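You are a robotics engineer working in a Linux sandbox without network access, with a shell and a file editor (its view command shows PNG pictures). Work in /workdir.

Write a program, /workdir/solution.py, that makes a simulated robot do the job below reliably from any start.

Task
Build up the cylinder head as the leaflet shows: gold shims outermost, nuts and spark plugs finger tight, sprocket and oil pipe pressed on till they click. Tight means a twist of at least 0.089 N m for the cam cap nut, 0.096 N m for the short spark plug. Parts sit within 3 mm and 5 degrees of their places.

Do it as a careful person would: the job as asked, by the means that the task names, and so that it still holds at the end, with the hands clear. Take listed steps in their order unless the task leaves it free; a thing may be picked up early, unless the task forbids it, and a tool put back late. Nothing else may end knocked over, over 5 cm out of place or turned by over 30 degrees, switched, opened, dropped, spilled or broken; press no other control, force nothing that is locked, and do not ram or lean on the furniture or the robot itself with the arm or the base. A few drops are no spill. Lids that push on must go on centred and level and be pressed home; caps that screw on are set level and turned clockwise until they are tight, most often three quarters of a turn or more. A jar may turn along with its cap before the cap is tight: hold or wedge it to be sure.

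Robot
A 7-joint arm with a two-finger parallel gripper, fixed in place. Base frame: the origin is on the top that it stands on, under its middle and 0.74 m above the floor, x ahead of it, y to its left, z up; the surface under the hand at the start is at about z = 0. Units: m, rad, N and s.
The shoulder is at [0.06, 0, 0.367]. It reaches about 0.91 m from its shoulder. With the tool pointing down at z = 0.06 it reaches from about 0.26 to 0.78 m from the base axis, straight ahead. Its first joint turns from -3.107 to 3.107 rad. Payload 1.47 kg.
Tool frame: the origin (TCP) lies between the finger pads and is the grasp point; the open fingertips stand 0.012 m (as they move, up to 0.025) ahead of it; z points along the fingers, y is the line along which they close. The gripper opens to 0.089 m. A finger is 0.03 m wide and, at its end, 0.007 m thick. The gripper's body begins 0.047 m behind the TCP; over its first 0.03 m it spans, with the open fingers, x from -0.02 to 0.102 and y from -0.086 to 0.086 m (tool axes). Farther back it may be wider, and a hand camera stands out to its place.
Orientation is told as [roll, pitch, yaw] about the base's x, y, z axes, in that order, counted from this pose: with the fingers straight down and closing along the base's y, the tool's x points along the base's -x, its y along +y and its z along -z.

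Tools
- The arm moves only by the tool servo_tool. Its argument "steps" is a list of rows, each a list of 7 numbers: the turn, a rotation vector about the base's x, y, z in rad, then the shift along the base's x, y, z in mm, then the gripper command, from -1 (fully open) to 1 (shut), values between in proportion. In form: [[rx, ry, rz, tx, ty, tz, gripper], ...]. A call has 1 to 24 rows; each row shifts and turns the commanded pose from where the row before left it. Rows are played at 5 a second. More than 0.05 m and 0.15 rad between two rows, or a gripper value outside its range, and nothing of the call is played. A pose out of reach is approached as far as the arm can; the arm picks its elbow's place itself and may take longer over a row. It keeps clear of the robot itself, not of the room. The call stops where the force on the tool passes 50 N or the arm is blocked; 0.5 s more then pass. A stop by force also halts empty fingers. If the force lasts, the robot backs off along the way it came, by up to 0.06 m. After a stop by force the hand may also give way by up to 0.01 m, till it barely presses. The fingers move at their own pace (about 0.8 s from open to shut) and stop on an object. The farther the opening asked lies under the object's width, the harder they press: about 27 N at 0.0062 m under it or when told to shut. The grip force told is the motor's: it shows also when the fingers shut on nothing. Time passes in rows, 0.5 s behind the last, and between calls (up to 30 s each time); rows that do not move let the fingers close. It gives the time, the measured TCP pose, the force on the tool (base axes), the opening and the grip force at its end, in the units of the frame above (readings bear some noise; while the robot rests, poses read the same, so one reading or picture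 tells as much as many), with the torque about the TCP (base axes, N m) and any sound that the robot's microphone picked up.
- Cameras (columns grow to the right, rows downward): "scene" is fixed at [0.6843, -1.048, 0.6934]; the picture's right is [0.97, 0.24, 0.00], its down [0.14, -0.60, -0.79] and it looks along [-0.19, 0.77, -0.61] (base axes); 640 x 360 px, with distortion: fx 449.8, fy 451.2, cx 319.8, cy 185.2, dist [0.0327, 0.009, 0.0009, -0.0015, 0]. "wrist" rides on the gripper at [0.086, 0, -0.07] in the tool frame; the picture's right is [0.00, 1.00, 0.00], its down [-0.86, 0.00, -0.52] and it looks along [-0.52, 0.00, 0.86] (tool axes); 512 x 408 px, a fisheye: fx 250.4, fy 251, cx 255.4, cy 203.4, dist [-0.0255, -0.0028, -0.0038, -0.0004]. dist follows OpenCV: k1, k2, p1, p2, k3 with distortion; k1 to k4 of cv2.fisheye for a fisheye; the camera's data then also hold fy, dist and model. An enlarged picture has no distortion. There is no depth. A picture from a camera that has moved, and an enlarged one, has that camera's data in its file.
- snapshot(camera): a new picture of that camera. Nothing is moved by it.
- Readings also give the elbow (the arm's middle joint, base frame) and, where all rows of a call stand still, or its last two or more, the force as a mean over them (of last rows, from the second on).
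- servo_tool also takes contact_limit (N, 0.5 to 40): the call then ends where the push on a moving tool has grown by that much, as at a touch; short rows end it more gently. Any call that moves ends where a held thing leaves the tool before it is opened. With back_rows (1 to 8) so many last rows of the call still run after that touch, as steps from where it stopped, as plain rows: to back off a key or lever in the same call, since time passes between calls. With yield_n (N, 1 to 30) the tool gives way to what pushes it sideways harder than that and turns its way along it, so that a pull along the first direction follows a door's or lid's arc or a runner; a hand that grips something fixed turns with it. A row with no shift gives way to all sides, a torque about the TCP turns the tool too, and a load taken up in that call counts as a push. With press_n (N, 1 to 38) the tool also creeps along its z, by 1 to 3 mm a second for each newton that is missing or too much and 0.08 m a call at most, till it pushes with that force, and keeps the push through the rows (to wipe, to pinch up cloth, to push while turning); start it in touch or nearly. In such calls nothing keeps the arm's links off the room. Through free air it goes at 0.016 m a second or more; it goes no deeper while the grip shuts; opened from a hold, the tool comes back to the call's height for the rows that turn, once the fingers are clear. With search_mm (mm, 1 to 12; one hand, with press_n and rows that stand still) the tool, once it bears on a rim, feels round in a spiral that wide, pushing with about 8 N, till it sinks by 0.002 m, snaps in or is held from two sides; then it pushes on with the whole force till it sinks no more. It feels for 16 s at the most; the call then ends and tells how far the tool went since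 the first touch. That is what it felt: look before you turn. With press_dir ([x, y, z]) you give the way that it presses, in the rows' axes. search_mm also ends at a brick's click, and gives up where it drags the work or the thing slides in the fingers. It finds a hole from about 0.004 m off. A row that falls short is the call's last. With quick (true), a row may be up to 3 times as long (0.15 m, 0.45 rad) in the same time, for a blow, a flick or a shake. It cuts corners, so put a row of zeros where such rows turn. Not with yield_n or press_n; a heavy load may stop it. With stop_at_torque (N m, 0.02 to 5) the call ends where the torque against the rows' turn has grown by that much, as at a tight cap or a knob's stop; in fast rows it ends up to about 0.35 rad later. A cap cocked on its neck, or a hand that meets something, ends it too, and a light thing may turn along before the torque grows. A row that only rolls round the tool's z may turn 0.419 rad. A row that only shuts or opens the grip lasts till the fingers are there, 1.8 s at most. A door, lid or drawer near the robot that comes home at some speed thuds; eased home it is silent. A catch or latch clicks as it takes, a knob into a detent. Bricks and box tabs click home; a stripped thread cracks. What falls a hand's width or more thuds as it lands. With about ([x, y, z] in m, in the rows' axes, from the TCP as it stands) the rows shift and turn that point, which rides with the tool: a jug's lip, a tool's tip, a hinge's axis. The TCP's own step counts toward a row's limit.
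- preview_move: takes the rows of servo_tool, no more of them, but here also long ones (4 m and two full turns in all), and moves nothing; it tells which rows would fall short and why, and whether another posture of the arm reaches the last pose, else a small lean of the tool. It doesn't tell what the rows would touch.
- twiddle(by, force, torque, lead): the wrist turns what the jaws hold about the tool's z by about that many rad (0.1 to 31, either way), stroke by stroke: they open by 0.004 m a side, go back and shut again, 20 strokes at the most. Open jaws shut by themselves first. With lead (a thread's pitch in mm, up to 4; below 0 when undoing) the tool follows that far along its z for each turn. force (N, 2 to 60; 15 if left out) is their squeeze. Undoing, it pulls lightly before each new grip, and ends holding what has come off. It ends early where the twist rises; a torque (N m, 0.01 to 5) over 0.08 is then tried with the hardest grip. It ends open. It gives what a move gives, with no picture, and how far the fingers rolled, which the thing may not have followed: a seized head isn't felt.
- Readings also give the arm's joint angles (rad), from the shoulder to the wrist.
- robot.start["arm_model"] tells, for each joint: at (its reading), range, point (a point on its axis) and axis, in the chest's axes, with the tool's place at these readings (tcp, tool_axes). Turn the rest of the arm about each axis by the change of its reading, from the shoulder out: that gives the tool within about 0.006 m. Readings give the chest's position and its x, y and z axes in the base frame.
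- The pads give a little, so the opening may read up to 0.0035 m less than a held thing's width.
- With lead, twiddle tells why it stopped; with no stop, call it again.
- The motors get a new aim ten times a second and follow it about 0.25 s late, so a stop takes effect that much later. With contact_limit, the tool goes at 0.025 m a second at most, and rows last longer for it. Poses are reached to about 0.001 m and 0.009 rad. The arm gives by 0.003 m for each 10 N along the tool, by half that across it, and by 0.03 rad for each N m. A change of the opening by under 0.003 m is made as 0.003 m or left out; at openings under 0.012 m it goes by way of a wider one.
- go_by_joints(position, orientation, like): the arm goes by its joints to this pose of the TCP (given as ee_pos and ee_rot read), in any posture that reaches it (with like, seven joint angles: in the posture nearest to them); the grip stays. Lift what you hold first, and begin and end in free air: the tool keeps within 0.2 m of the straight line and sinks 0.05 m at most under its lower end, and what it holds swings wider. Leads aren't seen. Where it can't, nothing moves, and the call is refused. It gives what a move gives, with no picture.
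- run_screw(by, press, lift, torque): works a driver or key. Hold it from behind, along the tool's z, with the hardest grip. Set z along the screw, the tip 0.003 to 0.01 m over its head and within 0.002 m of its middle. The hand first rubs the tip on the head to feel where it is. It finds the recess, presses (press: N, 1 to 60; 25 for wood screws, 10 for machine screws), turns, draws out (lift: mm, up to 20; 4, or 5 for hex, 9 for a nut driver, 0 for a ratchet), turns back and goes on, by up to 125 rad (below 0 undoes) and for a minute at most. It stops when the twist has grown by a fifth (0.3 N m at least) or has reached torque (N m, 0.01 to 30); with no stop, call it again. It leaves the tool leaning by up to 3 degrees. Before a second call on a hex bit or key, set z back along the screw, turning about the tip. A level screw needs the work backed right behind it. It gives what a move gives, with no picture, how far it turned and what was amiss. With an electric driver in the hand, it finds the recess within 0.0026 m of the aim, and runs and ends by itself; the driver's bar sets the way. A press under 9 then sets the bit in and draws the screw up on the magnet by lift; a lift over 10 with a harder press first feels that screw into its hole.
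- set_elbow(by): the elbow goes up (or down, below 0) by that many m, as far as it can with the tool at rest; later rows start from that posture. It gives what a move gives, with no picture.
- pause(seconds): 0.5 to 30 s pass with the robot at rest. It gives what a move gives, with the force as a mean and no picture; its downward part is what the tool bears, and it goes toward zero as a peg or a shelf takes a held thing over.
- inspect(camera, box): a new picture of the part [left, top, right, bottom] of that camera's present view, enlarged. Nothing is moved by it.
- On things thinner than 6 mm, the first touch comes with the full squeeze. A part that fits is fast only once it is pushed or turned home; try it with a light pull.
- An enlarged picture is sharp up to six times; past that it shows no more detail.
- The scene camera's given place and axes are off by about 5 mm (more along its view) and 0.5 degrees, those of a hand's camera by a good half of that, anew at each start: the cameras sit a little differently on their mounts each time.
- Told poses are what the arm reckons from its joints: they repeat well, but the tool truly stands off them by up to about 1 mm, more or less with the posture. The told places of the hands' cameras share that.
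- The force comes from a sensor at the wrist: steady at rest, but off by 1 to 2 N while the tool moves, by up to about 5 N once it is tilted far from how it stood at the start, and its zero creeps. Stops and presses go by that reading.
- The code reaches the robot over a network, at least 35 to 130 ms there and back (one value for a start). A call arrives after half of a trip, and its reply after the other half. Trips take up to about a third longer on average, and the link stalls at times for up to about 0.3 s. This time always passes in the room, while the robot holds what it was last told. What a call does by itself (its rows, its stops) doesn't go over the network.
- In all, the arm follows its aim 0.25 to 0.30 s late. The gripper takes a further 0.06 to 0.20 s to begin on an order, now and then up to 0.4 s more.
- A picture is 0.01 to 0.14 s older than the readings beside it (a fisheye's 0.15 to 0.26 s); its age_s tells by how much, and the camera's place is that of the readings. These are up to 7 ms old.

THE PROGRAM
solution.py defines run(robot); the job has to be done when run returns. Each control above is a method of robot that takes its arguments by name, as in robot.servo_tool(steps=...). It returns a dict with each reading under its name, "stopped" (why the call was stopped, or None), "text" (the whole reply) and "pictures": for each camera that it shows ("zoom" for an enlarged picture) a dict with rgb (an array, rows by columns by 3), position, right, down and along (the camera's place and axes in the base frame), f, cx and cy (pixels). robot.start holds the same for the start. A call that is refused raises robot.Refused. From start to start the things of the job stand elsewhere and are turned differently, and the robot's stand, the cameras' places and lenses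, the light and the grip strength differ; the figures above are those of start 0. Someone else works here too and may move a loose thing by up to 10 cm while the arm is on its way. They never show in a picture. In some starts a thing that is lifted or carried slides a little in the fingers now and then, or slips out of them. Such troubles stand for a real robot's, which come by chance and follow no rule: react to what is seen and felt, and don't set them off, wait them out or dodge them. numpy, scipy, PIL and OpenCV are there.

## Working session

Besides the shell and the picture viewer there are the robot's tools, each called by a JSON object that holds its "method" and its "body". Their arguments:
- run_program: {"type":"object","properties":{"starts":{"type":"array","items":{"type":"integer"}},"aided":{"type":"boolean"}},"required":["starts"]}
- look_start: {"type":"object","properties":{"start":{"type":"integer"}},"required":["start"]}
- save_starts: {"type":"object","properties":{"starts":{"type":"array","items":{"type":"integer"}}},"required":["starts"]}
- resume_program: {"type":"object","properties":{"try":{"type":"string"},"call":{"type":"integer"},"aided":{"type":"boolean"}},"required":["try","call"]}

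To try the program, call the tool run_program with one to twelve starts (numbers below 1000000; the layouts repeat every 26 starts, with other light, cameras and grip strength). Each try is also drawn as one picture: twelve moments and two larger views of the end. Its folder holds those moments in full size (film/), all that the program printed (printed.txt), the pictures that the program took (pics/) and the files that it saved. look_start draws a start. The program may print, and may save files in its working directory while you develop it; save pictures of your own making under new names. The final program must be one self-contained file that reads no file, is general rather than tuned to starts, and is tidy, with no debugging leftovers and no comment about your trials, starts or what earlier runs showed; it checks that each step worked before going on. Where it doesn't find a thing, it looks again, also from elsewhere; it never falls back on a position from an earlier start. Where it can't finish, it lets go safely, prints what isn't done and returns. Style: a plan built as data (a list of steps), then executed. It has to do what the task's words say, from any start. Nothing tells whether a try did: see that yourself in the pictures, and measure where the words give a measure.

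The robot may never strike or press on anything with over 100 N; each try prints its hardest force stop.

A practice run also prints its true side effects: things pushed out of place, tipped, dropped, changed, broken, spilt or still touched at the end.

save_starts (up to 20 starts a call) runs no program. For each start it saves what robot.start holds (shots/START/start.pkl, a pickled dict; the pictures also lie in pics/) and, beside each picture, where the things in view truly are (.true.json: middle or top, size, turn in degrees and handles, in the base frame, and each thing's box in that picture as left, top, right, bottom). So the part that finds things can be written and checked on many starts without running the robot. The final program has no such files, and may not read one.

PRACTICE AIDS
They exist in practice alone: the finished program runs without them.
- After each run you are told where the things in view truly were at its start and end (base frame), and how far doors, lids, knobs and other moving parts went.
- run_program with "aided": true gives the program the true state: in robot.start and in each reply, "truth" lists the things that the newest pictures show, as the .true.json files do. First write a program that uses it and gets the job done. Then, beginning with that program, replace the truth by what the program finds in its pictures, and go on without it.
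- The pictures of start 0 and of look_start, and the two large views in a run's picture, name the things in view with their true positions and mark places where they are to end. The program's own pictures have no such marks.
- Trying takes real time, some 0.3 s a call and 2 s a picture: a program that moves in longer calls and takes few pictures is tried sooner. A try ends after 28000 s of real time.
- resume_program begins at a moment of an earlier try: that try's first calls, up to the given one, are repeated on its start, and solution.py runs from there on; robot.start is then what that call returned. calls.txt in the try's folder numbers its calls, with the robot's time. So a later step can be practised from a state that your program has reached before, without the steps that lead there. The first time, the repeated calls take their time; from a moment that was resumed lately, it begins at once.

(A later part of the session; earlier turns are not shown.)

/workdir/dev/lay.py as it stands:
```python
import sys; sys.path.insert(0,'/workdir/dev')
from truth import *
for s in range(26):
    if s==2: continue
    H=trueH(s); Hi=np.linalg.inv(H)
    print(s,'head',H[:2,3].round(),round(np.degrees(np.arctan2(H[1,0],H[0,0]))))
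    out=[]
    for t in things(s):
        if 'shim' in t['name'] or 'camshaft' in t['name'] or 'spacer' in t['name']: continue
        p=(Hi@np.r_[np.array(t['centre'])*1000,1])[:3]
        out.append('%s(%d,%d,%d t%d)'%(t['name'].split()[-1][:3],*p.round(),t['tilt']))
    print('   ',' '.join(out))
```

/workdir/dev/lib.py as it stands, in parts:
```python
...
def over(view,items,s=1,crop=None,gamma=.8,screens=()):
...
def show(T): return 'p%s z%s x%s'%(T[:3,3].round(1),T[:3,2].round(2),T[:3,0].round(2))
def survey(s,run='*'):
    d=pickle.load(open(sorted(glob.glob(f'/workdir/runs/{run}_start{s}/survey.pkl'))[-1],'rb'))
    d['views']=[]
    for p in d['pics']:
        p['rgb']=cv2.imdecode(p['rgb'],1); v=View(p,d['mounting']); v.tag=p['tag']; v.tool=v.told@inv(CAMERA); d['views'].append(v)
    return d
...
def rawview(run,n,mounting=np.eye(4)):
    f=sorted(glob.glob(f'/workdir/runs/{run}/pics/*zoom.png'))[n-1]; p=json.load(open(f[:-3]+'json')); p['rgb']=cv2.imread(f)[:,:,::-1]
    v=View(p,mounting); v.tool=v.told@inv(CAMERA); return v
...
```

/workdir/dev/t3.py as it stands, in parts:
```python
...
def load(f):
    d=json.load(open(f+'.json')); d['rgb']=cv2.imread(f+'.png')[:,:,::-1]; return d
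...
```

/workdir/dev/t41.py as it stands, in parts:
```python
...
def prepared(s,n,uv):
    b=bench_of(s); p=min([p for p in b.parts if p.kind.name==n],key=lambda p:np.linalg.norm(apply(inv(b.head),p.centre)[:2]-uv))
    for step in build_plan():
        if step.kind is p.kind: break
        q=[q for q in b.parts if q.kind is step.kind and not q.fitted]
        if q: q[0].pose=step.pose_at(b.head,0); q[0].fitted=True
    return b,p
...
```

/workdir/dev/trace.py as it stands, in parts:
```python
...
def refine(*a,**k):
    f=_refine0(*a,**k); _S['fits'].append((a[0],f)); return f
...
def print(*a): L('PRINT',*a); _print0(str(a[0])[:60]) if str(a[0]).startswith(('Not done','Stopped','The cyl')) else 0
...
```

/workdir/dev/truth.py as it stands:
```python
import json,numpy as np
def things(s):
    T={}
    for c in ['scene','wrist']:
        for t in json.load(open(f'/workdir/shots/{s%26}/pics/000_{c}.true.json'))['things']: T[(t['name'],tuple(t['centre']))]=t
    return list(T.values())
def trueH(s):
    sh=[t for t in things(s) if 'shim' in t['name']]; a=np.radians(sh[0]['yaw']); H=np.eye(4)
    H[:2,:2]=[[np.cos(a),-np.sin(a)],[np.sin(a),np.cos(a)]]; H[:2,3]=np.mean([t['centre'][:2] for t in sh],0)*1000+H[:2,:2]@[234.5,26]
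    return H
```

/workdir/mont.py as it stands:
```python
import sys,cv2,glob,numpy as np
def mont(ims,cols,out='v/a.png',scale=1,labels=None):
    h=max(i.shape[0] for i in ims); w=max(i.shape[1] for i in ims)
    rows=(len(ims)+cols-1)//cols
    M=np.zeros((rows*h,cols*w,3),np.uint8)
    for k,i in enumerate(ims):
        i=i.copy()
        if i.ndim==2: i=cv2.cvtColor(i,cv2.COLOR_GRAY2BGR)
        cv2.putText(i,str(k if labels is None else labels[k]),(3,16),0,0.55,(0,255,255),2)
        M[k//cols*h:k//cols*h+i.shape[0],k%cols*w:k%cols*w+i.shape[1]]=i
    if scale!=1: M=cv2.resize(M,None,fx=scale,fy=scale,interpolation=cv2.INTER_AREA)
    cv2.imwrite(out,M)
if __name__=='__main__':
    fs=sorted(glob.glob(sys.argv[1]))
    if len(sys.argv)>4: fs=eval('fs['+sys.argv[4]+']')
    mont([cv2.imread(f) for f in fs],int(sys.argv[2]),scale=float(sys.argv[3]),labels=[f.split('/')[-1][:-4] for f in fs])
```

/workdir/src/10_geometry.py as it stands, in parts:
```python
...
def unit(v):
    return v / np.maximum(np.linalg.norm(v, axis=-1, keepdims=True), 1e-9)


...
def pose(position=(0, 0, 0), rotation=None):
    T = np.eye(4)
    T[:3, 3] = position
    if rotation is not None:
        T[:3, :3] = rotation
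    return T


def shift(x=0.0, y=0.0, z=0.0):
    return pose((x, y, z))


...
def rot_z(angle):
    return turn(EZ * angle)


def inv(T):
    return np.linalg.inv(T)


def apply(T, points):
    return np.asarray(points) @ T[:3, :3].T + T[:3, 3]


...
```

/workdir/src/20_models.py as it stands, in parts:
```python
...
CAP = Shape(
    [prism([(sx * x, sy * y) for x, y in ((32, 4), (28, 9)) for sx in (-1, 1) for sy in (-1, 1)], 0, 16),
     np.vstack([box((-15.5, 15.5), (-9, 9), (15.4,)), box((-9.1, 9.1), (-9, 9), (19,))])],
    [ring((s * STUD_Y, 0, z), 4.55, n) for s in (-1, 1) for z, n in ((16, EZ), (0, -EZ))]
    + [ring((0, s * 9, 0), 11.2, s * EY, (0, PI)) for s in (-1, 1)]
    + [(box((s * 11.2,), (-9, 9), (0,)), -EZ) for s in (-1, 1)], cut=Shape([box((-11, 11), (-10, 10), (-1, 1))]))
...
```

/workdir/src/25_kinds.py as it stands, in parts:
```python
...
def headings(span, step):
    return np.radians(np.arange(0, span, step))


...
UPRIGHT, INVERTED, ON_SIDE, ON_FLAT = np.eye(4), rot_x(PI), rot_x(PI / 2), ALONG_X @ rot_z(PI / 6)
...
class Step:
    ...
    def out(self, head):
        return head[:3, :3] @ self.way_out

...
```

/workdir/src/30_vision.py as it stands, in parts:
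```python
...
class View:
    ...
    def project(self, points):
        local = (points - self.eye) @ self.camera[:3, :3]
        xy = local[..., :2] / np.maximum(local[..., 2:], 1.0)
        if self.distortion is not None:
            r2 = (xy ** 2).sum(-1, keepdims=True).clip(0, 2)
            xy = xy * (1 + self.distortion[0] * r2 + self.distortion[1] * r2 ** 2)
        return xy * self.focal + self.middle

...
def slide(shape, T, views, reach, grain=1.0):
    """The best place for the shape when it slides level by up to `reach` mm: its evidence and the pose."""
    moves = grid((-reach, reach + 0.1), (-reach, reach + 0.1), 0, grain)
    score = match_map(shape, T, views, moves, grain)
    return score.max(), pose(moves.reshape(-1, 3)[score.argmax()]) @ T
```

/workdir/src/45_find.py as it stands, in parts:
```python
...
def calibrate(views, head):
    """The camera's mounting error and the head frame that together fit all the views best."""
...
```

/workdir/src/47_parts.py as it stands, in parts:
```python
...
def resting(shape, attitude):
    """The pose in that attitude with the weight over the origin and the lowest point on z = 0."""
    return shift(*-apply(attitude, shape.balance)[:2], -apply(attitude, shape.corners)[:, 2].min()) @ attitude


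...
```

View /workdir/v/a.png

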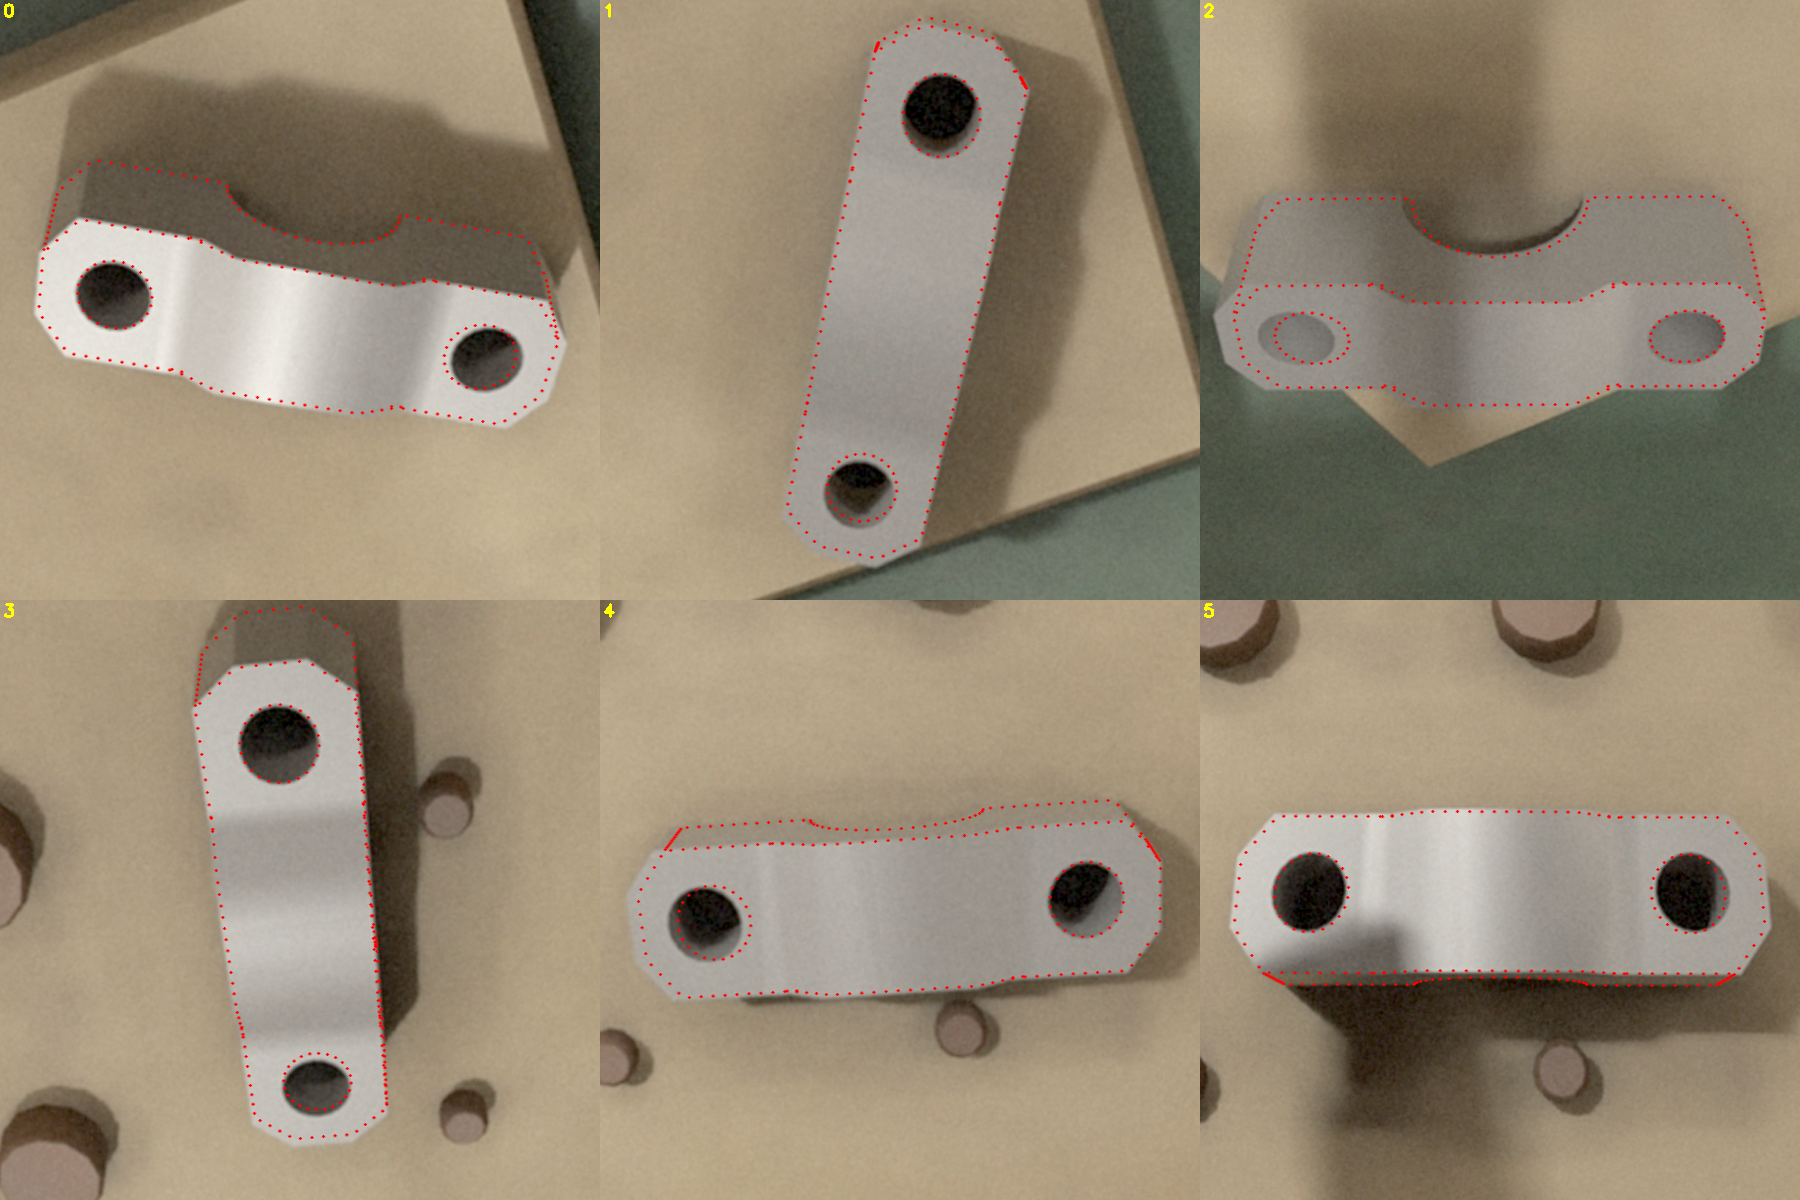

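```bash
cd /workdir; python3 - <<'E'
import json
for s in (0,1,3):
  d=json.load(open(f'/workdir/shots/{s}/pics/000_scene.true.json'))
  d=d if isinstance(d,list) else d.get('things',d)
  for t in d:
    if 'cap' in t['name'] : print(s,t)
E
head -5 runs/020_start0/log.txt | cut -c1-200; ls runs/020_start0 runs/020_start0/pics | head -40; head -30 runs/020_start0/calls.txt | cut -c1-150
```

```text
0 {'name': 'cam bearing cap', 'centre': [0.32, -0.576, 0.025], 'size': [0.018, 0.064, 0.019], 'yaw': 58.0, 'tilt': 0, 'foot_top_z': [0.015, 0.034], 'box': [182, 273, 208, 301]}
0 {'name': 'cam bearing cap', 'centre': [0.444, -0.474, 0.025], 'size': [0.018, 0.064, 0.019], 'yaw': -1.0, 'tilt': 0, 'foot_top_z': [0.015, 0.034], 'box': [266, 245, 284, 274]}
0 {'name': 'cam cap nut', 'centre': [0.403, -0.584, 0.022], 'size': [0.013, 0.015, 0.013], 'yaw': 7.0, 'tilt': 0, 'foot_top_z': [0.015, 0.028], 'box': [230, 294, 239, 305]}
0 {'name': 'cam cap nut', 'centre': [0.448, -0.53, 0.022], 'size': [0.013, 0.015, 0.013], 'yaw': 177.0, 'tilt': 0, 'foot_top_z': [0.015, 0.028], 'box': [263, 277, 272, 287]}
0 {'name': 'cam cap nut', 'centre': [0.36, -0.309, 0.022], 'size': [0.013, 0.015, 0.013], 'yaw': -101.0, 'tilt': 0, 'foot_top_z': [0.015, 0.028], 'box': [260, 197, 267, 205]}
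0 {'name': 'cam cap nut', 'centre': [0.523, -0.399, 0.022], 'size': [0.013, 0.015, 0.013], 'yaw': -141.0, 'tilt': 0, 'foot_top_z': [0.015, 0.028], 'box': [319, 236, 326, 245]}
1 {'name': 'cam bearing cap', 'centre': [0.44, -0.428, 0.025], 'size': [0.018, 0.064, 0.019], 'yaw': -4.0, 'tilt': 0, 'foot_top_z': [0.015, 0.034], 'box': [260, 203, 287, 222]}
1 {'name': 'cam bearing cap', 'centre': [0.313, -0.45, 0.025], 'size': [0.018, 0.064, 0.019], 'yaw': 8.0, 'tilt': 0, 'foot_top_z': [0.015, 0.034], 'box': [226, 161, 251, 183]}
1 {'name': 'cam cap nut', 'centre': [0.399, -0.621, 0.007], 'size': [0.013, 0.015, 0.013], 'yaw': -153.0, 'tilt': 90, 'foot_top_z': [0.0, 0.013], 'box': [188, 238, 196, 246]}
1 {'name': 'cam cap nut', 'centre': [0.438, -0.604, 0.022], 'size': [0.013, 0.015, 0.013], 'yaw': -146.0, 'tilt': 0, 'foot_top_z': [0.015, 0.028], 'box': [201, 248, 209, 255]}
1 {'name': 'cam cap nut', 'centre': [0.365, -0.402, 0.022], 'size': [0.013, 0.015, 0.013], 'yaw': 87.0, 'tilt': 0, 'foot_top_z': [0.015, 0.028], 'box': [264, 177, 271, 184]}
1 {'name': 'cam cap nut', 'centre': [0.593, -0.15, 0.007], 'size': [0.013, 0.015, 0.013], 'yaw': 89.0, 'tilt': 90, 'foot_top_z': [-0.003, 0.016], 'box': [405, 204, 413, 212]}
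3 {'name': 'cam bearing cap', 'centre': [0.605, -0.533, 0.017], 'size': [0.018, 0.064, 0.019], 'yaw': 38.0, 'tilt': 21, 'foot_top_z': [-0.001, 0.036], 'box': [334, 248, 347, 274]}
3 {'name': 'cam bearing cap', 'centre': [0.6, -0.397, 0.02], 'size': [0.018, 0.064, 0.019], 'yaw': -111.0, 'tilt': 20, 'foot_top_z': [-0.001, 0.04], 'box': [346, 202, 366, 221]}
3 {'name': 'cam cap nut', 'centre': [0.388, -0.602, 0.022], 'size': [0.013, 0.015, 0.013], 'yaw': 44.0, 'tilt': 0, 'foot_top_z': [0.015, 0.028], 'box': [249, 252, 255, 258]}
3 {'name': 'cam cap nut', 'centre': [0.404, -0.546, 0.022], 'size': [0.013, 0.015, 0.013], 'yaw': 57.0, 'tilt': 0, 'foot_top_z': [0.015, 0.028], 'box': [263, 234, 270, 239]}
3 {'name': 'cam cap nut', 'centre': [0.572, -0.224, 0.022], 'size': [0.013, 0.015, 0.013], 'yaw': 95.0, 'tilt': 0, 'foot_top_z': [0.015, 0.028], 'box': [366, 147, 371, 153]}
3 {'name': 'cam cap nut', 'centre': [0.291, -0.12, 0.022], 'size': [0.013, 0.015, 0.013], 'yaw': -38.0, 'tilt': 0, 'foot_top_z': [0.015, 0.028], 'box': [287, 81, 292, 87]}
  16.3 head (458.4,-270.5,0.0) 89.9 0.81/0.81/0.84/0.78
  37.9 stock cap(-204,12,24 z1.0) cap(-307,136,24 z1.0) tapp(-308,-143,12 z1.0) tapp(74,-142,11 z1.0) tapp(-161,57,26 z1.0) nut(-260,8,21 z1.0) plug(200,139,24 z0.1) plug(342,-9,21 z-0.0) nut(-128,-66
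  73.6 examine tappet True (-308.9,-142.3,12.0)z1.00 moved (-1.0,-0.9,-0.0) ev 100 100 78 59 47 113 69 62 71 m 0.68/0.68/0.56/0.50/0.38  TRUE-est(1.6,0.4,0.0) t0
  73.6 PLAN tappet at (-78, 0) (-308.9,-142.3,12.0)z1.00 DOWN c2.3 w27 30/0 o35 > 20/0 o37 at (-256.3,94.3,55.8) 4s
  80.6   track True 0.96 len237 moved (-0.3,0.5,0.0)  TRUE-est(1.9,-0.1,-0.0) t0
runs/020_start0:
calls.txt
film
film.png
log.txt
ov
pics
printed.txt
solution.py

runs/020_start0/pics:
000_scene.json
000_scene.png
000_wrist.json
000_wrist.png
004_zoom.json
004_zoom.png
006_zoom.json
006_zoom.png
010_zoom.json
010_zoom.png
014_zoom.json
014_zoom.png
016_zoom.json
016_zoom.png
018_zoom.json
018_zoom.png
021_zoom.json
021_zoom.png
023_zoom.json
023_zoom.png
024_zoom.json
024_zoom.png
026_zoom.json
026_zoom.png
027_zoom.json
027_zoom.png
030_zoom.json
030_zoom.png
031_zoom.json
1 0.8 s servo_tool
2 6.0 s go_by_joints
3 6.1 s inspect
4 9.7 s servo_tool
5 9.8 s inspect
6 15.3 s servo_tool
7 16.3 s servo_tool
8 16.4 s inspect
9 20.3 s servo_tool
10 21.3 s servo_tool
11 21.4 s inspect
12 23.1 s servo_tool
13 23.2 s inspect
14 24.9 s servo_tool
15 24.9 s inspect
16 26.6 s servo_tool
17 26.7 s inspect
18 28.6 s servo_tool
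19 28.7 s inspect
20 28.8 s inspect
21 30.5 s servo_tool
22 30.5 s inspect
23 30.6 s inspect
24 32.3 s servo_tool
25 32.4 s inspect
26 32.5 s inspect
27 34.1 s servo_tool
28 34.2 s inspect
29 36.1 s servo_tool
30 36.2 s inspect
```

```bash
cd /workdir/dev; cat > t50.py <<'E'
from lib import *
H=shift(458.4,-270.5)@rot_z(np.radians(89.9)); ims=[]
M,H=calibrate([rawview('020_start0',n) for n in (1,2,3)],H); print(M[:3,3],Rotation.from_matrix(M[:3,:3]).as_rotvec()*1000,H[:3,3])
for ns,uv in (((78,79,80),(-306,138)),((83,84,85),(-204,14))):
  for n in ns:
    v=rawview('020_start0',n,M); out=[]
    for att in (UPRIGHT,INVERTED):
        T=max((slide(CAP,H@shift(*uv,15)@resting(CAP,rot_z(a)@att),[v],8) for a in headings(180,5)),key=lambda g:g[0])[1]
        f=refine(CAP,T,[v],slack=(9,9,.3,.003,.003,.3)); out.append('%.2f %.0f'%(f.match,f.evidence))
        if att is UPRIGHT: ims.append(over(v,[(CAP,f.pose)],crop=(apply(f.pose,CAP.centre),38,600),gamma=.6))
        g=refine(CAP,T,[v],slack=(9,9,9,.003,.003,.3)); out.append('(free %.2f %.0f dz %.1f)'%(g.match,g.evidence,g.pose[2,3]-T[2,3]))
    print(n,out,np.linalg.norm(v.eye-T[:3,3]))
mont(ims,3,'/workdir/v/a.png')
E
python3 t50.py
```

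```text
[ 2.99 -1.08  3.93] [-2.22 -0.79  0.22] [ 458.42 -270.54    0.  ]
78 ['0.86 104', '(free 0.89 111 dz 1.5)', '0.59 45', '(free 0.63 54 dz -1.6)'] 206.42554983607164
79 ['0.94 100', '(free 0.95 101 dz 1.2)', '0.74 57', '(free 0.81 69 dz -1.8)'] 205.87982041930096
80 ['0.86 104', '(free 0.89 110 dz 0.9)', '0.49 20', '(free 0.64 56 dz -2.1)'] 139.17257898732282
83 ['0.93 123', '(free 0.95 127 dz 1.5)', '0.80 95', '(free 0.86 107 dz -1.8)'] 206.1302073705976
84 ['0.83 95', '(free 0.84 98 dz 1.3)', '0.61 47', '(free 0.64 53 dz -1.8)'] 206.95799125279152
85 ['0.93 115', '(free 0.93 115 dz 0.4)', '0.61 46', '(free 0.77 81 dz -2.7)'] 155.73772884065443
```

```bash
cd /workdir/dev; cat t40.py; cat t41.py; cat par.sh; grep -c . /tmp/t40.txt; grep "NONE" /tmp/t40.txt | cut -c1-220; python3 lay.py | cut -c1-330
```

```text
# offline planner test: whole plan on the surveyed layouts
from t20 import *
class FakeHand: pass
def bench_of(s):
    d=survey(s); H=d['head']; st=pickle.load(open(f'/workdir/shots/{s%26}/start.pkl','rb'))
    h=FakeHand(); h.arm=Kinematics(st); h.opening=40; h.aim=shift(400,0,300)@downward(0)
    b=Bench(h); b.head=H; b.leaflet=np.load(f'/workdir/v/leaf{s}.npy')
    b.parts=[Part(KINDS[n],H@T) for n,T in HOMES]+[Part(SHIMS[k%2],H@T) for k,T in enumerate(SHIM_POSTS)]+[Part(KINDS[n],T) for n,T in pickle.load(open(f'/workdir/v/parts{s}.pkl','rb'))]
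    return b
def lean(T): return '%d/%d'%(np.degrees(np.arctan2(T[2,0],-T[2,2])),np.degrees(np.arcsin(T[2,1])))
def desc(b,m,p):
    return 'c%.1f w%d %s>%s'%(m.cost,m.hold.width,lean(m.pick.tool),lean(m.put.tool))
if __name__=='__main__':
  for s in map(int,sys.argv[1:]):
    b=bench_of(s); pl=Planner(b); T0=time.time(); line=[]
    for step in build_plan():
        loose=sorted([p for p in b.parts if p.kind is step.kind and not p.fitted],key=lambda p:-abs(p.pose[2,2]))
        if not loose: print(s,step,'missing'); continue
        p=loose[0]; z0=p.pose[2,2]; where='(%d,%d)'%tuple(apply(inv(b.head),p.centre)[:2]); out=[]; t=time.time()
        for k in range(4):
            m=pl.move_for(p,step)
            if m is None: out.append('NONE'); break
            out.append(('' if m.to_seat else 'down ')+desc(b,m,p))
            if m.to_seat: break
            p.pose=settled(p.kind,m.put.tool@inv(m.hold.tool),b.head); p.troubles+=1; out[-1]+=' z%.0f'%p.pose[2,2]
        if m and step.thread and step.stands:
            p.pose=step.pose_at(b.head,step.thread); p.fitted=True
            if pl.move_for(p,step) is None: out.append('NOSCREW')
        if len(out)>1 or m is None or m.cost>2.6 or time.time()-t>15: line.append('%s%s z%.0f %.0fs '%(step.kind.name,where,z0,time.time()-t)+' | '.join(out))
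        p.pose=step.pose_at(b.head,0); p.fitted=True
    print(s,'%.0fs'%(time.time()-T0),'\n    '.join(line),flush=True)
from t40 import *
from collections import Counter
CASES=[(4,'plug',(260,-115)),(9,'plug',(366,-76)),(12,'plug',(276,-115)),(13,'tappet',(-290,-151)),(11,'tappet',(-70,203)),(24,'cap',(36,94))]
def prepared(s,n,uv):
    b=bench_of(s); p=min([p for p in b.parts if p.kind.name==n],key=lambda p:np.linalg.norm(apply(inv(b.head),p.centre)[:2]-uv))
    for step in build_plan():
        if step.kind is p.kind: break
        q=[q for q in b.parts if q.kind is step.kind and not q.fitted]
        if q: q[0].pose=step.pose_at(b.head,0); q[0].fitted=True
    return b,p
if __name__=='__main__':
  ims=[]
  for s,n,uv in CASES:
    b,p=prepared(s,n,uv); pl=Planner(b); cloud=b.obstacles([p]); C=Counter(); Hi=inv(b.head)
    for h in holds_of(p.kind):
        for c,T in pl.ranked(p.pose@p.kind.symmetries@h.tool):
            C['ranked']+=1; boxes=hand_boxes(h.width,h.width+5)
            if not b.is_clear(T,boxes,cloud[:1],.3,.3): continue
            C['ground']+=1
            if not pl.room(T,h.width,cloud): continue
            C['room']+=1
            if b.arm.solve(T) is None: continue
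            C['ik']+=1
            if b.posture(T,cloud) is not None: C['posture']+=1
    print(s,n,show(Hi@p.pose),'r',np.linalg.norm((p.centre-b.arm.shoulder)[:2]).round(),'outward',(Hi[:3,:3]@unit((p.centre-b.arm.shoulder)*(1,1,0))).round(2),dict(C),'leaf',show(Hi@b.leaflet))
    d=survey(s); v=min([v for v in d['views'] if v.tag=='survey'],key=lambda v:np.linalg.norm(v.project(p.centre)-256))
    ims.append(over(v,[(p.kind.shape,p.pose)],crop=(p.centre,90,500)))
  cv2.imwrite('/workdir/v/a.png',np.vstack([np.hstack(ims[:3]),np.hstack(ims[3:])]))
#!/bin/sh
export OMP_NUM_THREADS=1 OPENBLAS_NUM_THREADS=1
python3 $1 0 1 3 4 5 6 7 13 18 > /tmp/a.txt 2>&1 & python3 $1 8 9 10 11 12 15 24 20 34 > /tmp/b.txt 2>&1; wait; cat /tmp/a.txt /tmp/b.txt
78
    nut(-351,58) z-0 51s NONE
    plug(260,-115) z-0 1s NONE
    nut(-286,182) z0 7s NONE
    nut(-351,92) z-0 36s NONE
0 head [ 459. -270.] 90
    tap(-94,96,27 t0) tap(-161,60,27 t0) tap(-308,-141,12 t0) tap(74,-140,12 t0) cap(-306,139,25 t0) cap(-204,15,25 t0) nut(-314,56,22 t0) nut(-260,11,22 t0) nut(-39,99,22 t0) nut(-129,-64,22 t0)
1 head [ 459. -270.] 90
    tap(-233,64,27 t0) tap(-62,90,27 t0) tap(-109,160,27 t0) tap(1,-124,27 t0) cap(-158,19,25 t0) cap(-180,146,25 t0) nut(-351,60,7 t90) nut(-334,21,22 t0) nut(-132,94,22 t0) nut(120,-134,7 t90)
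3 head [ 459. -270.] 90
    tap(-173,102,27 t0) tap(-366,112,13 t90) tap(-19,-146,12 t0) tap(-55,95,27 t0) cap(-263,-146,17 t21) cap(-127,-141,20 t20) nut(-332,71,22 t0) nut(-276,55,22 t0) nut(46,-113,22 t0) nut(150,168,22 t0)
4 head [509. 330.] 90
    tap(-68,-142,12 t0) tap(-107,157,27 t0) tap(31,92,27 t0) tap(-82,96,27 t0) cap(-326,179,20 t20) cap(-173,114,25 t0) nut(-263,5,22 t0) nut(-258,34,22 t0) nut(-188,155,22 t0) nut(-220,158,22 t0)
5 head [509. 380.] 90
    tap(-1,-139,12 t0) tap(-240,162,27 t0) tap(37,92,27 t0) tap(-261,-141,12 t0) cap(-89,198,9 t90) cap(-312,145,25 t0) nut(-351,69,7 t0) nut(-307,89,22 t0) nut(-159,115,22 t0) nut(130,29,22 t0)
6 head [359. 330.] 90
    tap(-367,-139,13 t90) tap(-213,17,27 t0) tap(-231,-143,12 t0) tap(-167,128,27 t0) cap(-386,135,10 t180) cap(16,215,10 t180) nut(-261,87,22 t0) nut(-258,34,22 t0) nut(41,-136,7 t90) nut(-287,184,7 t90)
7 head [370. 359.] 180
    tap(-116,81,27 t0) tap(-35,88,27 t0) tap(-273,-98,27 t0) tap(49,85,27 t0) cap(-293,151,25 t0) cap(-233,115,25 t0) nut(-352,94,7 t90) nut(-361,59,7 t0) nut(-150,-102,22 t0) nut(133,184,7 t0)
8 head [516. 134.] 135
    tap(-318,131,27 t0) tap(-115,-160,13 t89) tap(-255,-160,13 t90) tap(-2,-155,14 t90) cap(-173,152,25 t0) cap(-104,112,25 t0) nut(-326,69,22 t0) nut(-364,5,7 t0) nut(-241,102,22 t0) nut(83,108,22 t0)
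9 head [409. 330.] 90
    tap(-338,-113,27 t0) tap(-102,171,27 t0) tap(-125,-143,12 t0) tap(-130,61,27 t0) cap(-240,140,25 t0) cap(-247,-157,9 t90) nut(-314,71,22 t0) nut(-359,28,7 t0) nut(-191,-110,22 t0) nut(-181,-73,22 t0)
10 head [516. 134.] 135
    tap(-161,-153,13 t90) tap(-354,-86,12 t0) tap(-51,86,27 t0) tap(92,-117,27 t0) cap(-280,114,25 t0) cap(-223,168,25 t0) nut(-306,7,22 t0) nut(-273,23,22 t0) nut(-238,-124,22 t0) nut(-272,196,7 t90)
11 head [459. 330.] 90
    tap(-223,20,27 t0) tap(-303,-143,12 t0) tap(-266,205,13 t90) tap(-68,204,13 t90) cap(-340,136,20 t20) cap(-183,-116,25 t0) nut(-301,14,22 t0) nut(-258,34,22 t0) nut(-22,183,7 t0) nut(58,159,22 t0)
12 head [558. -91.] 45
    tap(-184,-120,27 t0) tap(-276,-70,27 t0) tap(-355,-92,12 t0) tap(-148,86,27 t0) cap(-208,72,25 t0) cap(-24,155,25 t0) nut(-323,46,22 t0) nut(-334,79,22 t0) nut(-330,134,22 t0) nut(-96,166,22 t0)
13 head [ 409. -320.] 90
    tap(-289,-149,13 t90) tap(-35,-144,12 t0) tap(70,-153,13 t90) tap(-96,85,27 t0) cap(-221,-143,9 t90) cap(-192,157,25 t0) nut(-305,34,22 t0) nut(-356,21,7 t0) nut(-191,11,22 t0) nut(-159,-123,22 t0)
14 head [509. 330.] 90
    tap(-206,198,13 t90) tap(-358,-65,12 t0) tap(-45,-141,12 t0) tap(15,162,27 t0) cap(-157,32,25 t0) cap(-170,116,25 t0) nut(-266,11,22 t0) nut(-331,39,22 t0) nut(-149,-144,7 t90) nut(108,163,22 t0)
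15 head [409. 430.] 90
    tap(-276,-159,13 t89) tap(-83,-157,14 t90) tap(-303,-90,27 t0) tap(-107,105,27 t0) cap(-175,-122,25 t0) cap(-173,-70,25 t0) nut(-355,96,7 t0) nut(-362,30,7 t0) nut(-336,-16,22 t0) nut(-239,-84,22 t0)
16 head [359. 380.] 90
    tap(-258,-88,27 t0) tap(-318,164,27 t0) tap(-10,-154,13 t90) tap(-181,31,27 t0) cap(-170,105,25 t0) cap(111,109,25 t0) nut(-275,80,22 t0) nut(-308,98,22 t0) nut(-93,-113,22 t0) nut(-73,80,22 t0)
17 head [ 359. -370.] 90
    tap(-132,165,27 t0) tap(-137,-93,27 t0) tap(-36,-149,13 t90) tap(-138,-142,12 t0) cap(-221,170,20 t20) cap(-171,84,25 t0) nut(-310,11,22 t0) nut(-320,60,22 t0) nut(-299,-125,22 t0) nut(142,111,22 t0)
18 head [ 359. -370.] 90
    tap(-304,-119,27 t0) tap(-230,86,27 t0) tap(-144,59,27 t0) tap(4,-142,12 t0) cap(-315,194,19 t17) cap(-142,152,25 t0) nut(-318,80,22 t0) nut(-375,3,7 t180) nut(-245,147,22 t0) nut(-97,-142,7 t0)
19 head [409. 380.] 90
    tap(-130,92,27 t0) tap(-100,-119,27 t0) tap(-169,-146,12 t0) tap(-147,152,27 t0) cap(-331,193,19 t18) cap(-214,84,25 t0) nut(-290,85,22 t0) nut(-339,35,22 t0) nut(51,-109,22 t0) nut(-60,-125,22 t0)
20 head [558. -21.] 45
    tap(-136,-142,12 t0) tap(-48,-159,13 t90) tap(-153,99,27 t0) tap(-219,146,27 t0) cap(-306,-150,9 t90) cap(-166,54,25 t0) nut(-357,43,7 t0) nut(-289,35,22 t0) nut(-122,-6,22 t0) nut(89,94,22 t0)
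21 head [459. 280.] 90
    tap(-367,130,13 t90) tap(-227,-84,27 t0) tap(131,-62,27 t0) tap(-105,108,27 t0) cap(-166,164,25 t0) cap(-330,-112,25 t0) nut(-332,17,22 t0) nut(-259,85,22 t0) nut(-161,-145,7 t0) nut(16,168,22 t0)
22 head [509. 380.] 90
    tap(-138,88,27 t0) tap(-374,-104,14 t90) tap(-111,-117,27 t0) tap(-125,153,27 t0) cap(-283,142,25 t0) cap(-205,166,25 t0) nut(-298,64,22 t0) nut(-339,38,22 t0) nut(38,162,22 t0) nut(-38,72,22 t0)
23 head [593.  15.] 45
    tap(-127,20,27 t0) tap(-221,-113,27 t0) tap(-8,-114,27 t0) tap(-119,-155,13 t90) cap(-132,162,25 t0) cap(-318,179,20 t20) nut(-278,42,22 t0) nut(-363,57,7 t0) nut(-70,172,22 t0) nut(-202,95,22 t0)
24 head [ 509. -220.] 90
    tap(-141,196,13 t90) tap(-151,-155,13 t89) tap(-246,-64,27 t0) tap(-233,190,12 t0) cap(37,96,25 t0) cap(-283,-133,20 t20) nut(-311,66,22 t0) nut(-319,24,22 t0) nut(19,167,22 t0) nut(34,-119,22 t0)
25 head [409. 330.] 90
    tap(-37,-145,12 t0) tap(-218,-109,27 t0) tap(-164,123,27 t0) tap(-45,98,27 t0) cap(-102,164,25 t0) cap(-117,-150,10 t0) nut(-307,89,22 t0) nut(-356,14,7 t0) nut(67,95,22 t0) nut(72,190,7 t90)
```

```bash
cd /workdir/dev; cat /tmp/t40.txt | cut -c1-190; cat > t42.py <<'E'
from t41 import *
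CASES=[(1,'nut',(-351,58)),(6,'nut',(-286,182)),(7,'nut',(-351,92)),(4,'plug',(260,-115)),(11,'tappet',(-70,203)),(1,'nut',(120,-134))]
ims=[]
for s,n,uv in CASES:
    b,p=prepared(s,n,uv); Hi=inv(b.head)
    print(s,n,show(Hi@p.pose),'r',np.linalg.norm((p.centre-b.arm.shoulder)[:2]).round(),'outward',(Hi[:3,:3]@unit((p.centre-b.arm.shoulder)*(1,1,0))).round(2),'leaf',show(Hi@b.leaflet))
    d=survey(s); v=min([v for v in d['views'] if v.tag=='survey'],key=lambda v:np.linalg.norm(v.project(p.centre)-256))
    ims.append(over(v,[(p.kind.shape,p.pose)],crop=(p.centre,70,400)))
cv2.imwrite('/workdir/v/a.png',np.vstack([np.hstack(ims[:3]),np.hstack(ims[3:])]))
E
python3 t42.py
```

```text
0 33s tappet(-308,-141) z1 3s down c2.4 w27 30/0>20/0 z1 | c0.1 w27 0/0>0/0
    nut(-38,98) z1 2s down c3.9 w15 -10/0>-9/0 z1 | c0.0 w13 0/0>0/0
    plug(199,139) z0 8s down c1.2 w12 0/0>0/0 z0 | c1.5 w12 -30/0>59/0
1 90s nut(119,-134) z-0 2s down c3.9 w15 0/0>61/0 z1 | c0.1 w13 0/0>0/0
    nut(-351,58) z-0 51s NONE
    plug(305,-142) z-0 18s down c2.6 w74 0/-4>0/0 z0 | down c1.3 w12 0/0>0/0 z0 | c1.7 w12 -30/0>59/0
3 38s tappet(-367,109) z-0 7s down c2.5 w27 40/0>-30/0 z1 | c0.1 w27 0/0>0/0
    nut(46,-113) z1 2s down c1.6 w13 0/0>0/0 z1 | c0.1 w13 0/0>0/0
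4 36s plug(164,93) z0 8s down c1.2 w12 2/0>0/0 z0 | c1.5 w12 -30/0>59/0
    plug(260,-115) z-0 1s NONE
5 plug at (50, -64) missing
5 29s cap(-88,197) z-0 2s down c6.5 w64 0/0>61/0 z1 | c0.1 w64 0/0>0/0
    nut(-350,69) z1 2s down c1.6 w13 0/0>0/0 z1 | c0.1 w13 0/0>0/0
    nut(130,27) z1 2s down c2.4 w13 40/0>30/0 z1 | c0.1 w13 0/0>0/0
    plug(183,61) z0 7s down c1.3 w12 11/0>9/0 z-0 | c2.5 w10 -30/0>59/0
6 nut at (50, 23) missing
6 54s tappet(-366,-140) z-0 7s down c2.5 w27 -20/0>50/0 z1 | c0.1 w27 0/0>0/0
    cap(-386,133) z-1 5s down c14.3 w18 -9/0>0/0 z-1 | down c9.1 w64 -10/0>59/0 z0 | down c2.8 w64 -9/0>60/0 z1 | c0.2 w64 0/0>0/0
    cap(16,214) z-1 4s down c9.1 w64 -10/0>59/0 z0 | down c2.8 w64 -9/0>60/0 z1 | c0.1 w64 0/0>0/0
    nut(-260,86) z1 2s down c1.2 w13 0/0>0/0 z1 | c0.1 w13 0/0>0/0
    nut(41,-137) z0 2s down c3.8 w15 0/0>61/0 z1 | c0.1 w13 0/0>0/0
    nut(-286,182) z0 7s NONE
    plug(286,-107) z0 9s down c3.3 w13 4/0>0/0 z0 | c1.5 w12 -30/0>59/0
    plug(-27,-144) z-0 8s down c2.6 w12 0/-14>0/0 z0 | c1.5 w12 -30/0>59/0
7 78s nut(132,183) z1 2s down c1.6 w13 0/0>0/0 z1 | c0.1 w13 0/0>0/0
    nut(-361,57) z1 1s down c1.6 w13 19/0>9/0 z1 | c0.1 w13 0/0>0/0
    nut(-351,92) z-0 36s NONE
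13 nut at (50, 23) missing
13 40s tappet(-290,-151) z-0 4s down c4.5 w27 60/15>-19/0 z1 | c0.1 w27 0/0>0/0
    tappet(70,-153) z0 6s down c2.4 w27 -19/0>50/0 z1 | c0.1 w27 0/0>0/0
    cap(-221,-143) z-0 2s down c8.4 w64 19/0>20/0 z0 | down c2.7 w64 -9/0>60/0 z1 | c0.1 w64 0/0>0/0
    nut(-356,20) z1 1s down c2.0 w13 20/0>9/0 z1 | c0.1 w13 0/0>0/0
    plug(136,49) z0 8s down c3.3 w13 1/14>0/0 z0 | c1.5 w12 -30/0>59/0
    plug(182,-7) z-0 6s down c2.5 w12 41/0>29/0 z0 | c2.9 w10 -30/15>59/0
18 69s tappet(-304,-119) z1 12s down c1.7 w27 30/0>20/0 z1 | c0.1 w27 0/0>0/0
    nut(-375,3) z1 2s down c2.1 w13 30/0>20/0 z1 | c0.1 w13 0/0>0/0
    nut(-317,79) z1 3s down c1.4 w13 9/0>10/0 z1 | c0.1 w13 0/0>0/0
    nut(-96,-142) z1 3s down c1.3 w13 0/0>0/0 z1 | c0.1 w13 0/0>0/0
    plug(169,-109) z0 16s down c2.3 w23 -2/0>0/0 z-0 | c1.7 w12 -30/0>59/0
    plug(167,95) z0 11s down c1.4 w12 8/0>9/0 z-0 | c1.8 w12 -30/0>59/0
8 52s tappet(-256,-161) z0 5s down c2.5 w27 49/0>-30/0 z1 | c0.1 w27 0/0>0/0
    tappet(-116,-163) z0 6s down c2.5 w27 39/0>-30/0 z1 | c0.1 w27 0/0>0/0
    tappet(-1,-157) z0 8s down c3.1 w27 -9/-15>60/0 z1 | c0.1 w27 0/0>0/0
    nut(-364,2) z1 2s down c1.5 w13 19/0>19/0 z1 | c0.1 w13 0/0>0/0
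    plug(210,-117) z-0 12s down c2.4 w74 0/-1>0/0 z0 | c2.9 w23 -30/0>59/0
    plug(178,-15) z-0 8s down c1.8 w12 29/0>20/0 z0 | c2.0 w12 -30/0>59/0
9 30s cap(-246,-159) z0 2s down c2.8 w64 -9/0>60/0 z1 | c0.1 w64 0/0>0/0
    plug(262,144) z-0 10s down c1.3 w12 0/-1>0/0 z-0 | c1.7 w12 -30/0>59/0
    plug(366,-76) z0 5s down c3.8 w12 39/0>29/0 z0 | c2.1 w12 -30/0>59/0
10 36s tappet(-160,-155) z0 6s down c3.2 w27 -9/14>60/0 z1 | c0.1 w27 0/0>0/0
    nut(-272,194) z0 2s down c4.9 w15 0/0>61/0 z1 | c0.0 w13 0/0>0/0
    plug(217,194) z-0 5s down c3.8 w13 -8/-2>-10/0 z0 | c2.1 w12 -30/0>59/0
11 46s tappet(-267,201) z-0 7s down c2.4 w27 -30/0>49/0 z1 | c0.1 w27 0/0>0/0
    tappet(-70,203) z0 19s down c11.4 w24 15/0>0/0 z0 | down c2.4 w27 -19/0>50/0 z1 | c0.1 w27 0/0>0/0
    nut(-23,181) z1 2s down c2.2 w15 0/0>0/0 z1 | c0.1 w13 0/0>0/0
    nut(56,158) z1 2s down c1.7 w13 0/0>0/0 z1 | c0.1 w13 0/0>0/0
12 35s plug(286,120) z0 13s down c4.2 w74 -3/8>0/0 z0 | c1.6 w12 -30/0>59/0
    plug(276,-115) z0 8s down c6.4 w74 -25/0>4/0 z0 | c1.7 w12 60/0>-29/0
15 43s tappet(-84,-159) z0 7s down c2.7 w27 -19/0>50/0 z1 | c0.1 w27 0/0>0/0
    tappet(-277,-162) z-0 9s down c2.4 w27 -20/0>60/0 z1 | c0.2 w27 0/0>0/0
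    nut(-356,95) z1 2s down c1.5 w13 9/0>10/0 z1 | c0.1 w13 0/0>0/0
    plug(108,-130) z0 9s down c1.7 w12 8/0>19/0 z-0 | c2.0 w12 -30/0>59/0
    plug(224,130) z-0 8s down c2.6 w13 -1/0>0/0 z0 | c1.5 w12 -30/0>59/0
24 41s tappet(-141,195) z-0 7s down c3.0 w27 -10/0>60/0 z1 | c0.1 w27 0/0>0/0
    tappet(-150,-155) z-0 6s down c3.3 w27 0/0>61/0 z1 | c0.1 w27 0/0>0/0
    plug(107,83) z-0 8s down c2.2 w12 28/0>20/0 z0 | c1.5 w12 -30/0>59/0
20 47s tappet(-48,-159) z-0 7s down c3.4 w27 0/0>61/0 z1 | c0.1 w27 0/0>0/0
    cap(-306,-149) z-0 2s down c2.7 w64 -10/0>60/0 z1 | c0.1 w64 0/0>0/0
    nut(-121,-6) z1 2s down c2.2 w13 -10/0>-9/0 z1 | c0.1 w13 0/0>0/0
    nut(-357,42) z1 1s down c1.4 w13 0/0>0/0 z1 | c0.1 w13 0/0>0/0
    plug(137,56) z0 8s down c2.9 w74 -24/1>4/0 z0 | c1.5 w12 -30/0>59/0
    plug(102,-129) z0 7s down c1.3 w12 0/1>0/0 z0 | c1.5 w12 -30/0>59/0
34 54s tappet(-3,-158) z0 8s down c2.8 w27 -19/0>50/0 z1 | c0.1 w27 0/0>0/0
    tappet(-258,-163) z-0 6s down c2.5 w27 50/0>-30/0 z1 | c0.1 w27 0/0>0/0
    tappet(-118,-162) z-0 7s down c2.5 w27 50/0>-30/0 z1 | c0.1 w27 0/0>0/0
    nut(-364,3) z1 1s down c1.5 w13 19/0>19/0 z1 | c0.1 w13 0/0>0/0
    plug(208,-119) z-0 12s down c2.4 w74 0/-1>0/0 z0 | c2.6 w23 -30/0>59/0
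    plug(177,-15) z-0 8s down c1.8 w12 28/0>20/0 z0 | c2.0 w12 -30/0>59/0
1 nut p[-357.9   58.6    6.5] z[ 1.    0.01 -0.  ] x[-0.    0.5  -0.87] r 708.0 outward [-0.88 -0.48  0.  ] leaf p[-97.5 238.    4.6] z[-0.01  0.04  1.  ] x[ 0.98  0.2  -0.  ]
6 nut p[-287.   189.     6.5] z[ 0.06 -1.    0.  ] x[ 0.5   0.03 -0.87] r 124.0 outward [ 0.34 -0.94  0.  ] leaf p[120.1 235.9   4.5] z[0.   0.03 1.  ] x[ 1.   -0.04 -0.  ]
7 nut p[-345.2   93.6    6.5] z[-0.99 -0.1  -0.  ] x[ 0.05 -0.5  -0.87] r 713.0 outward [-0.93 -0.37  0.  ] leaf p[-66.  270.    4.7] z[0.   0.03 1.  ] x[ 1.   -0.07  0.  ]
4 plug p[ 225.6 -123.6   22.9] z[ 0.97  0.23 -0.02] x[-0.13  0.48 -0.87] r 816.0 outward [ 0.72 -0.69  0.  ] leaf p[ 65.6 262.8   4.9] z[-0.01  0.03  1.  ] x[0.97 0.23 0.  ]
11 tappet p[-82.  203.2  13.5] z[1.   0.04 0.  ] x[-0.02  0.5  -0.87] r 325.0 outward [ 0.8 -0.6  0. ] leaf p[ 66.  238.2   4.6] z[-0.    0.03  1.  ] x[0.99 0.11 0.  ]
1 nut p[ 120.2 -128.2    6.5] z[-0.05 -1.   -0.  ] x[ 0.5  -0.02 -0.87] r 554.0 outward [-0.27 -0.96  0.  ] leaf p[-97.5 238.    4.6] z[-0.01  0.04  1.  ] x[ 0.98  0.2  -0.  ]
```

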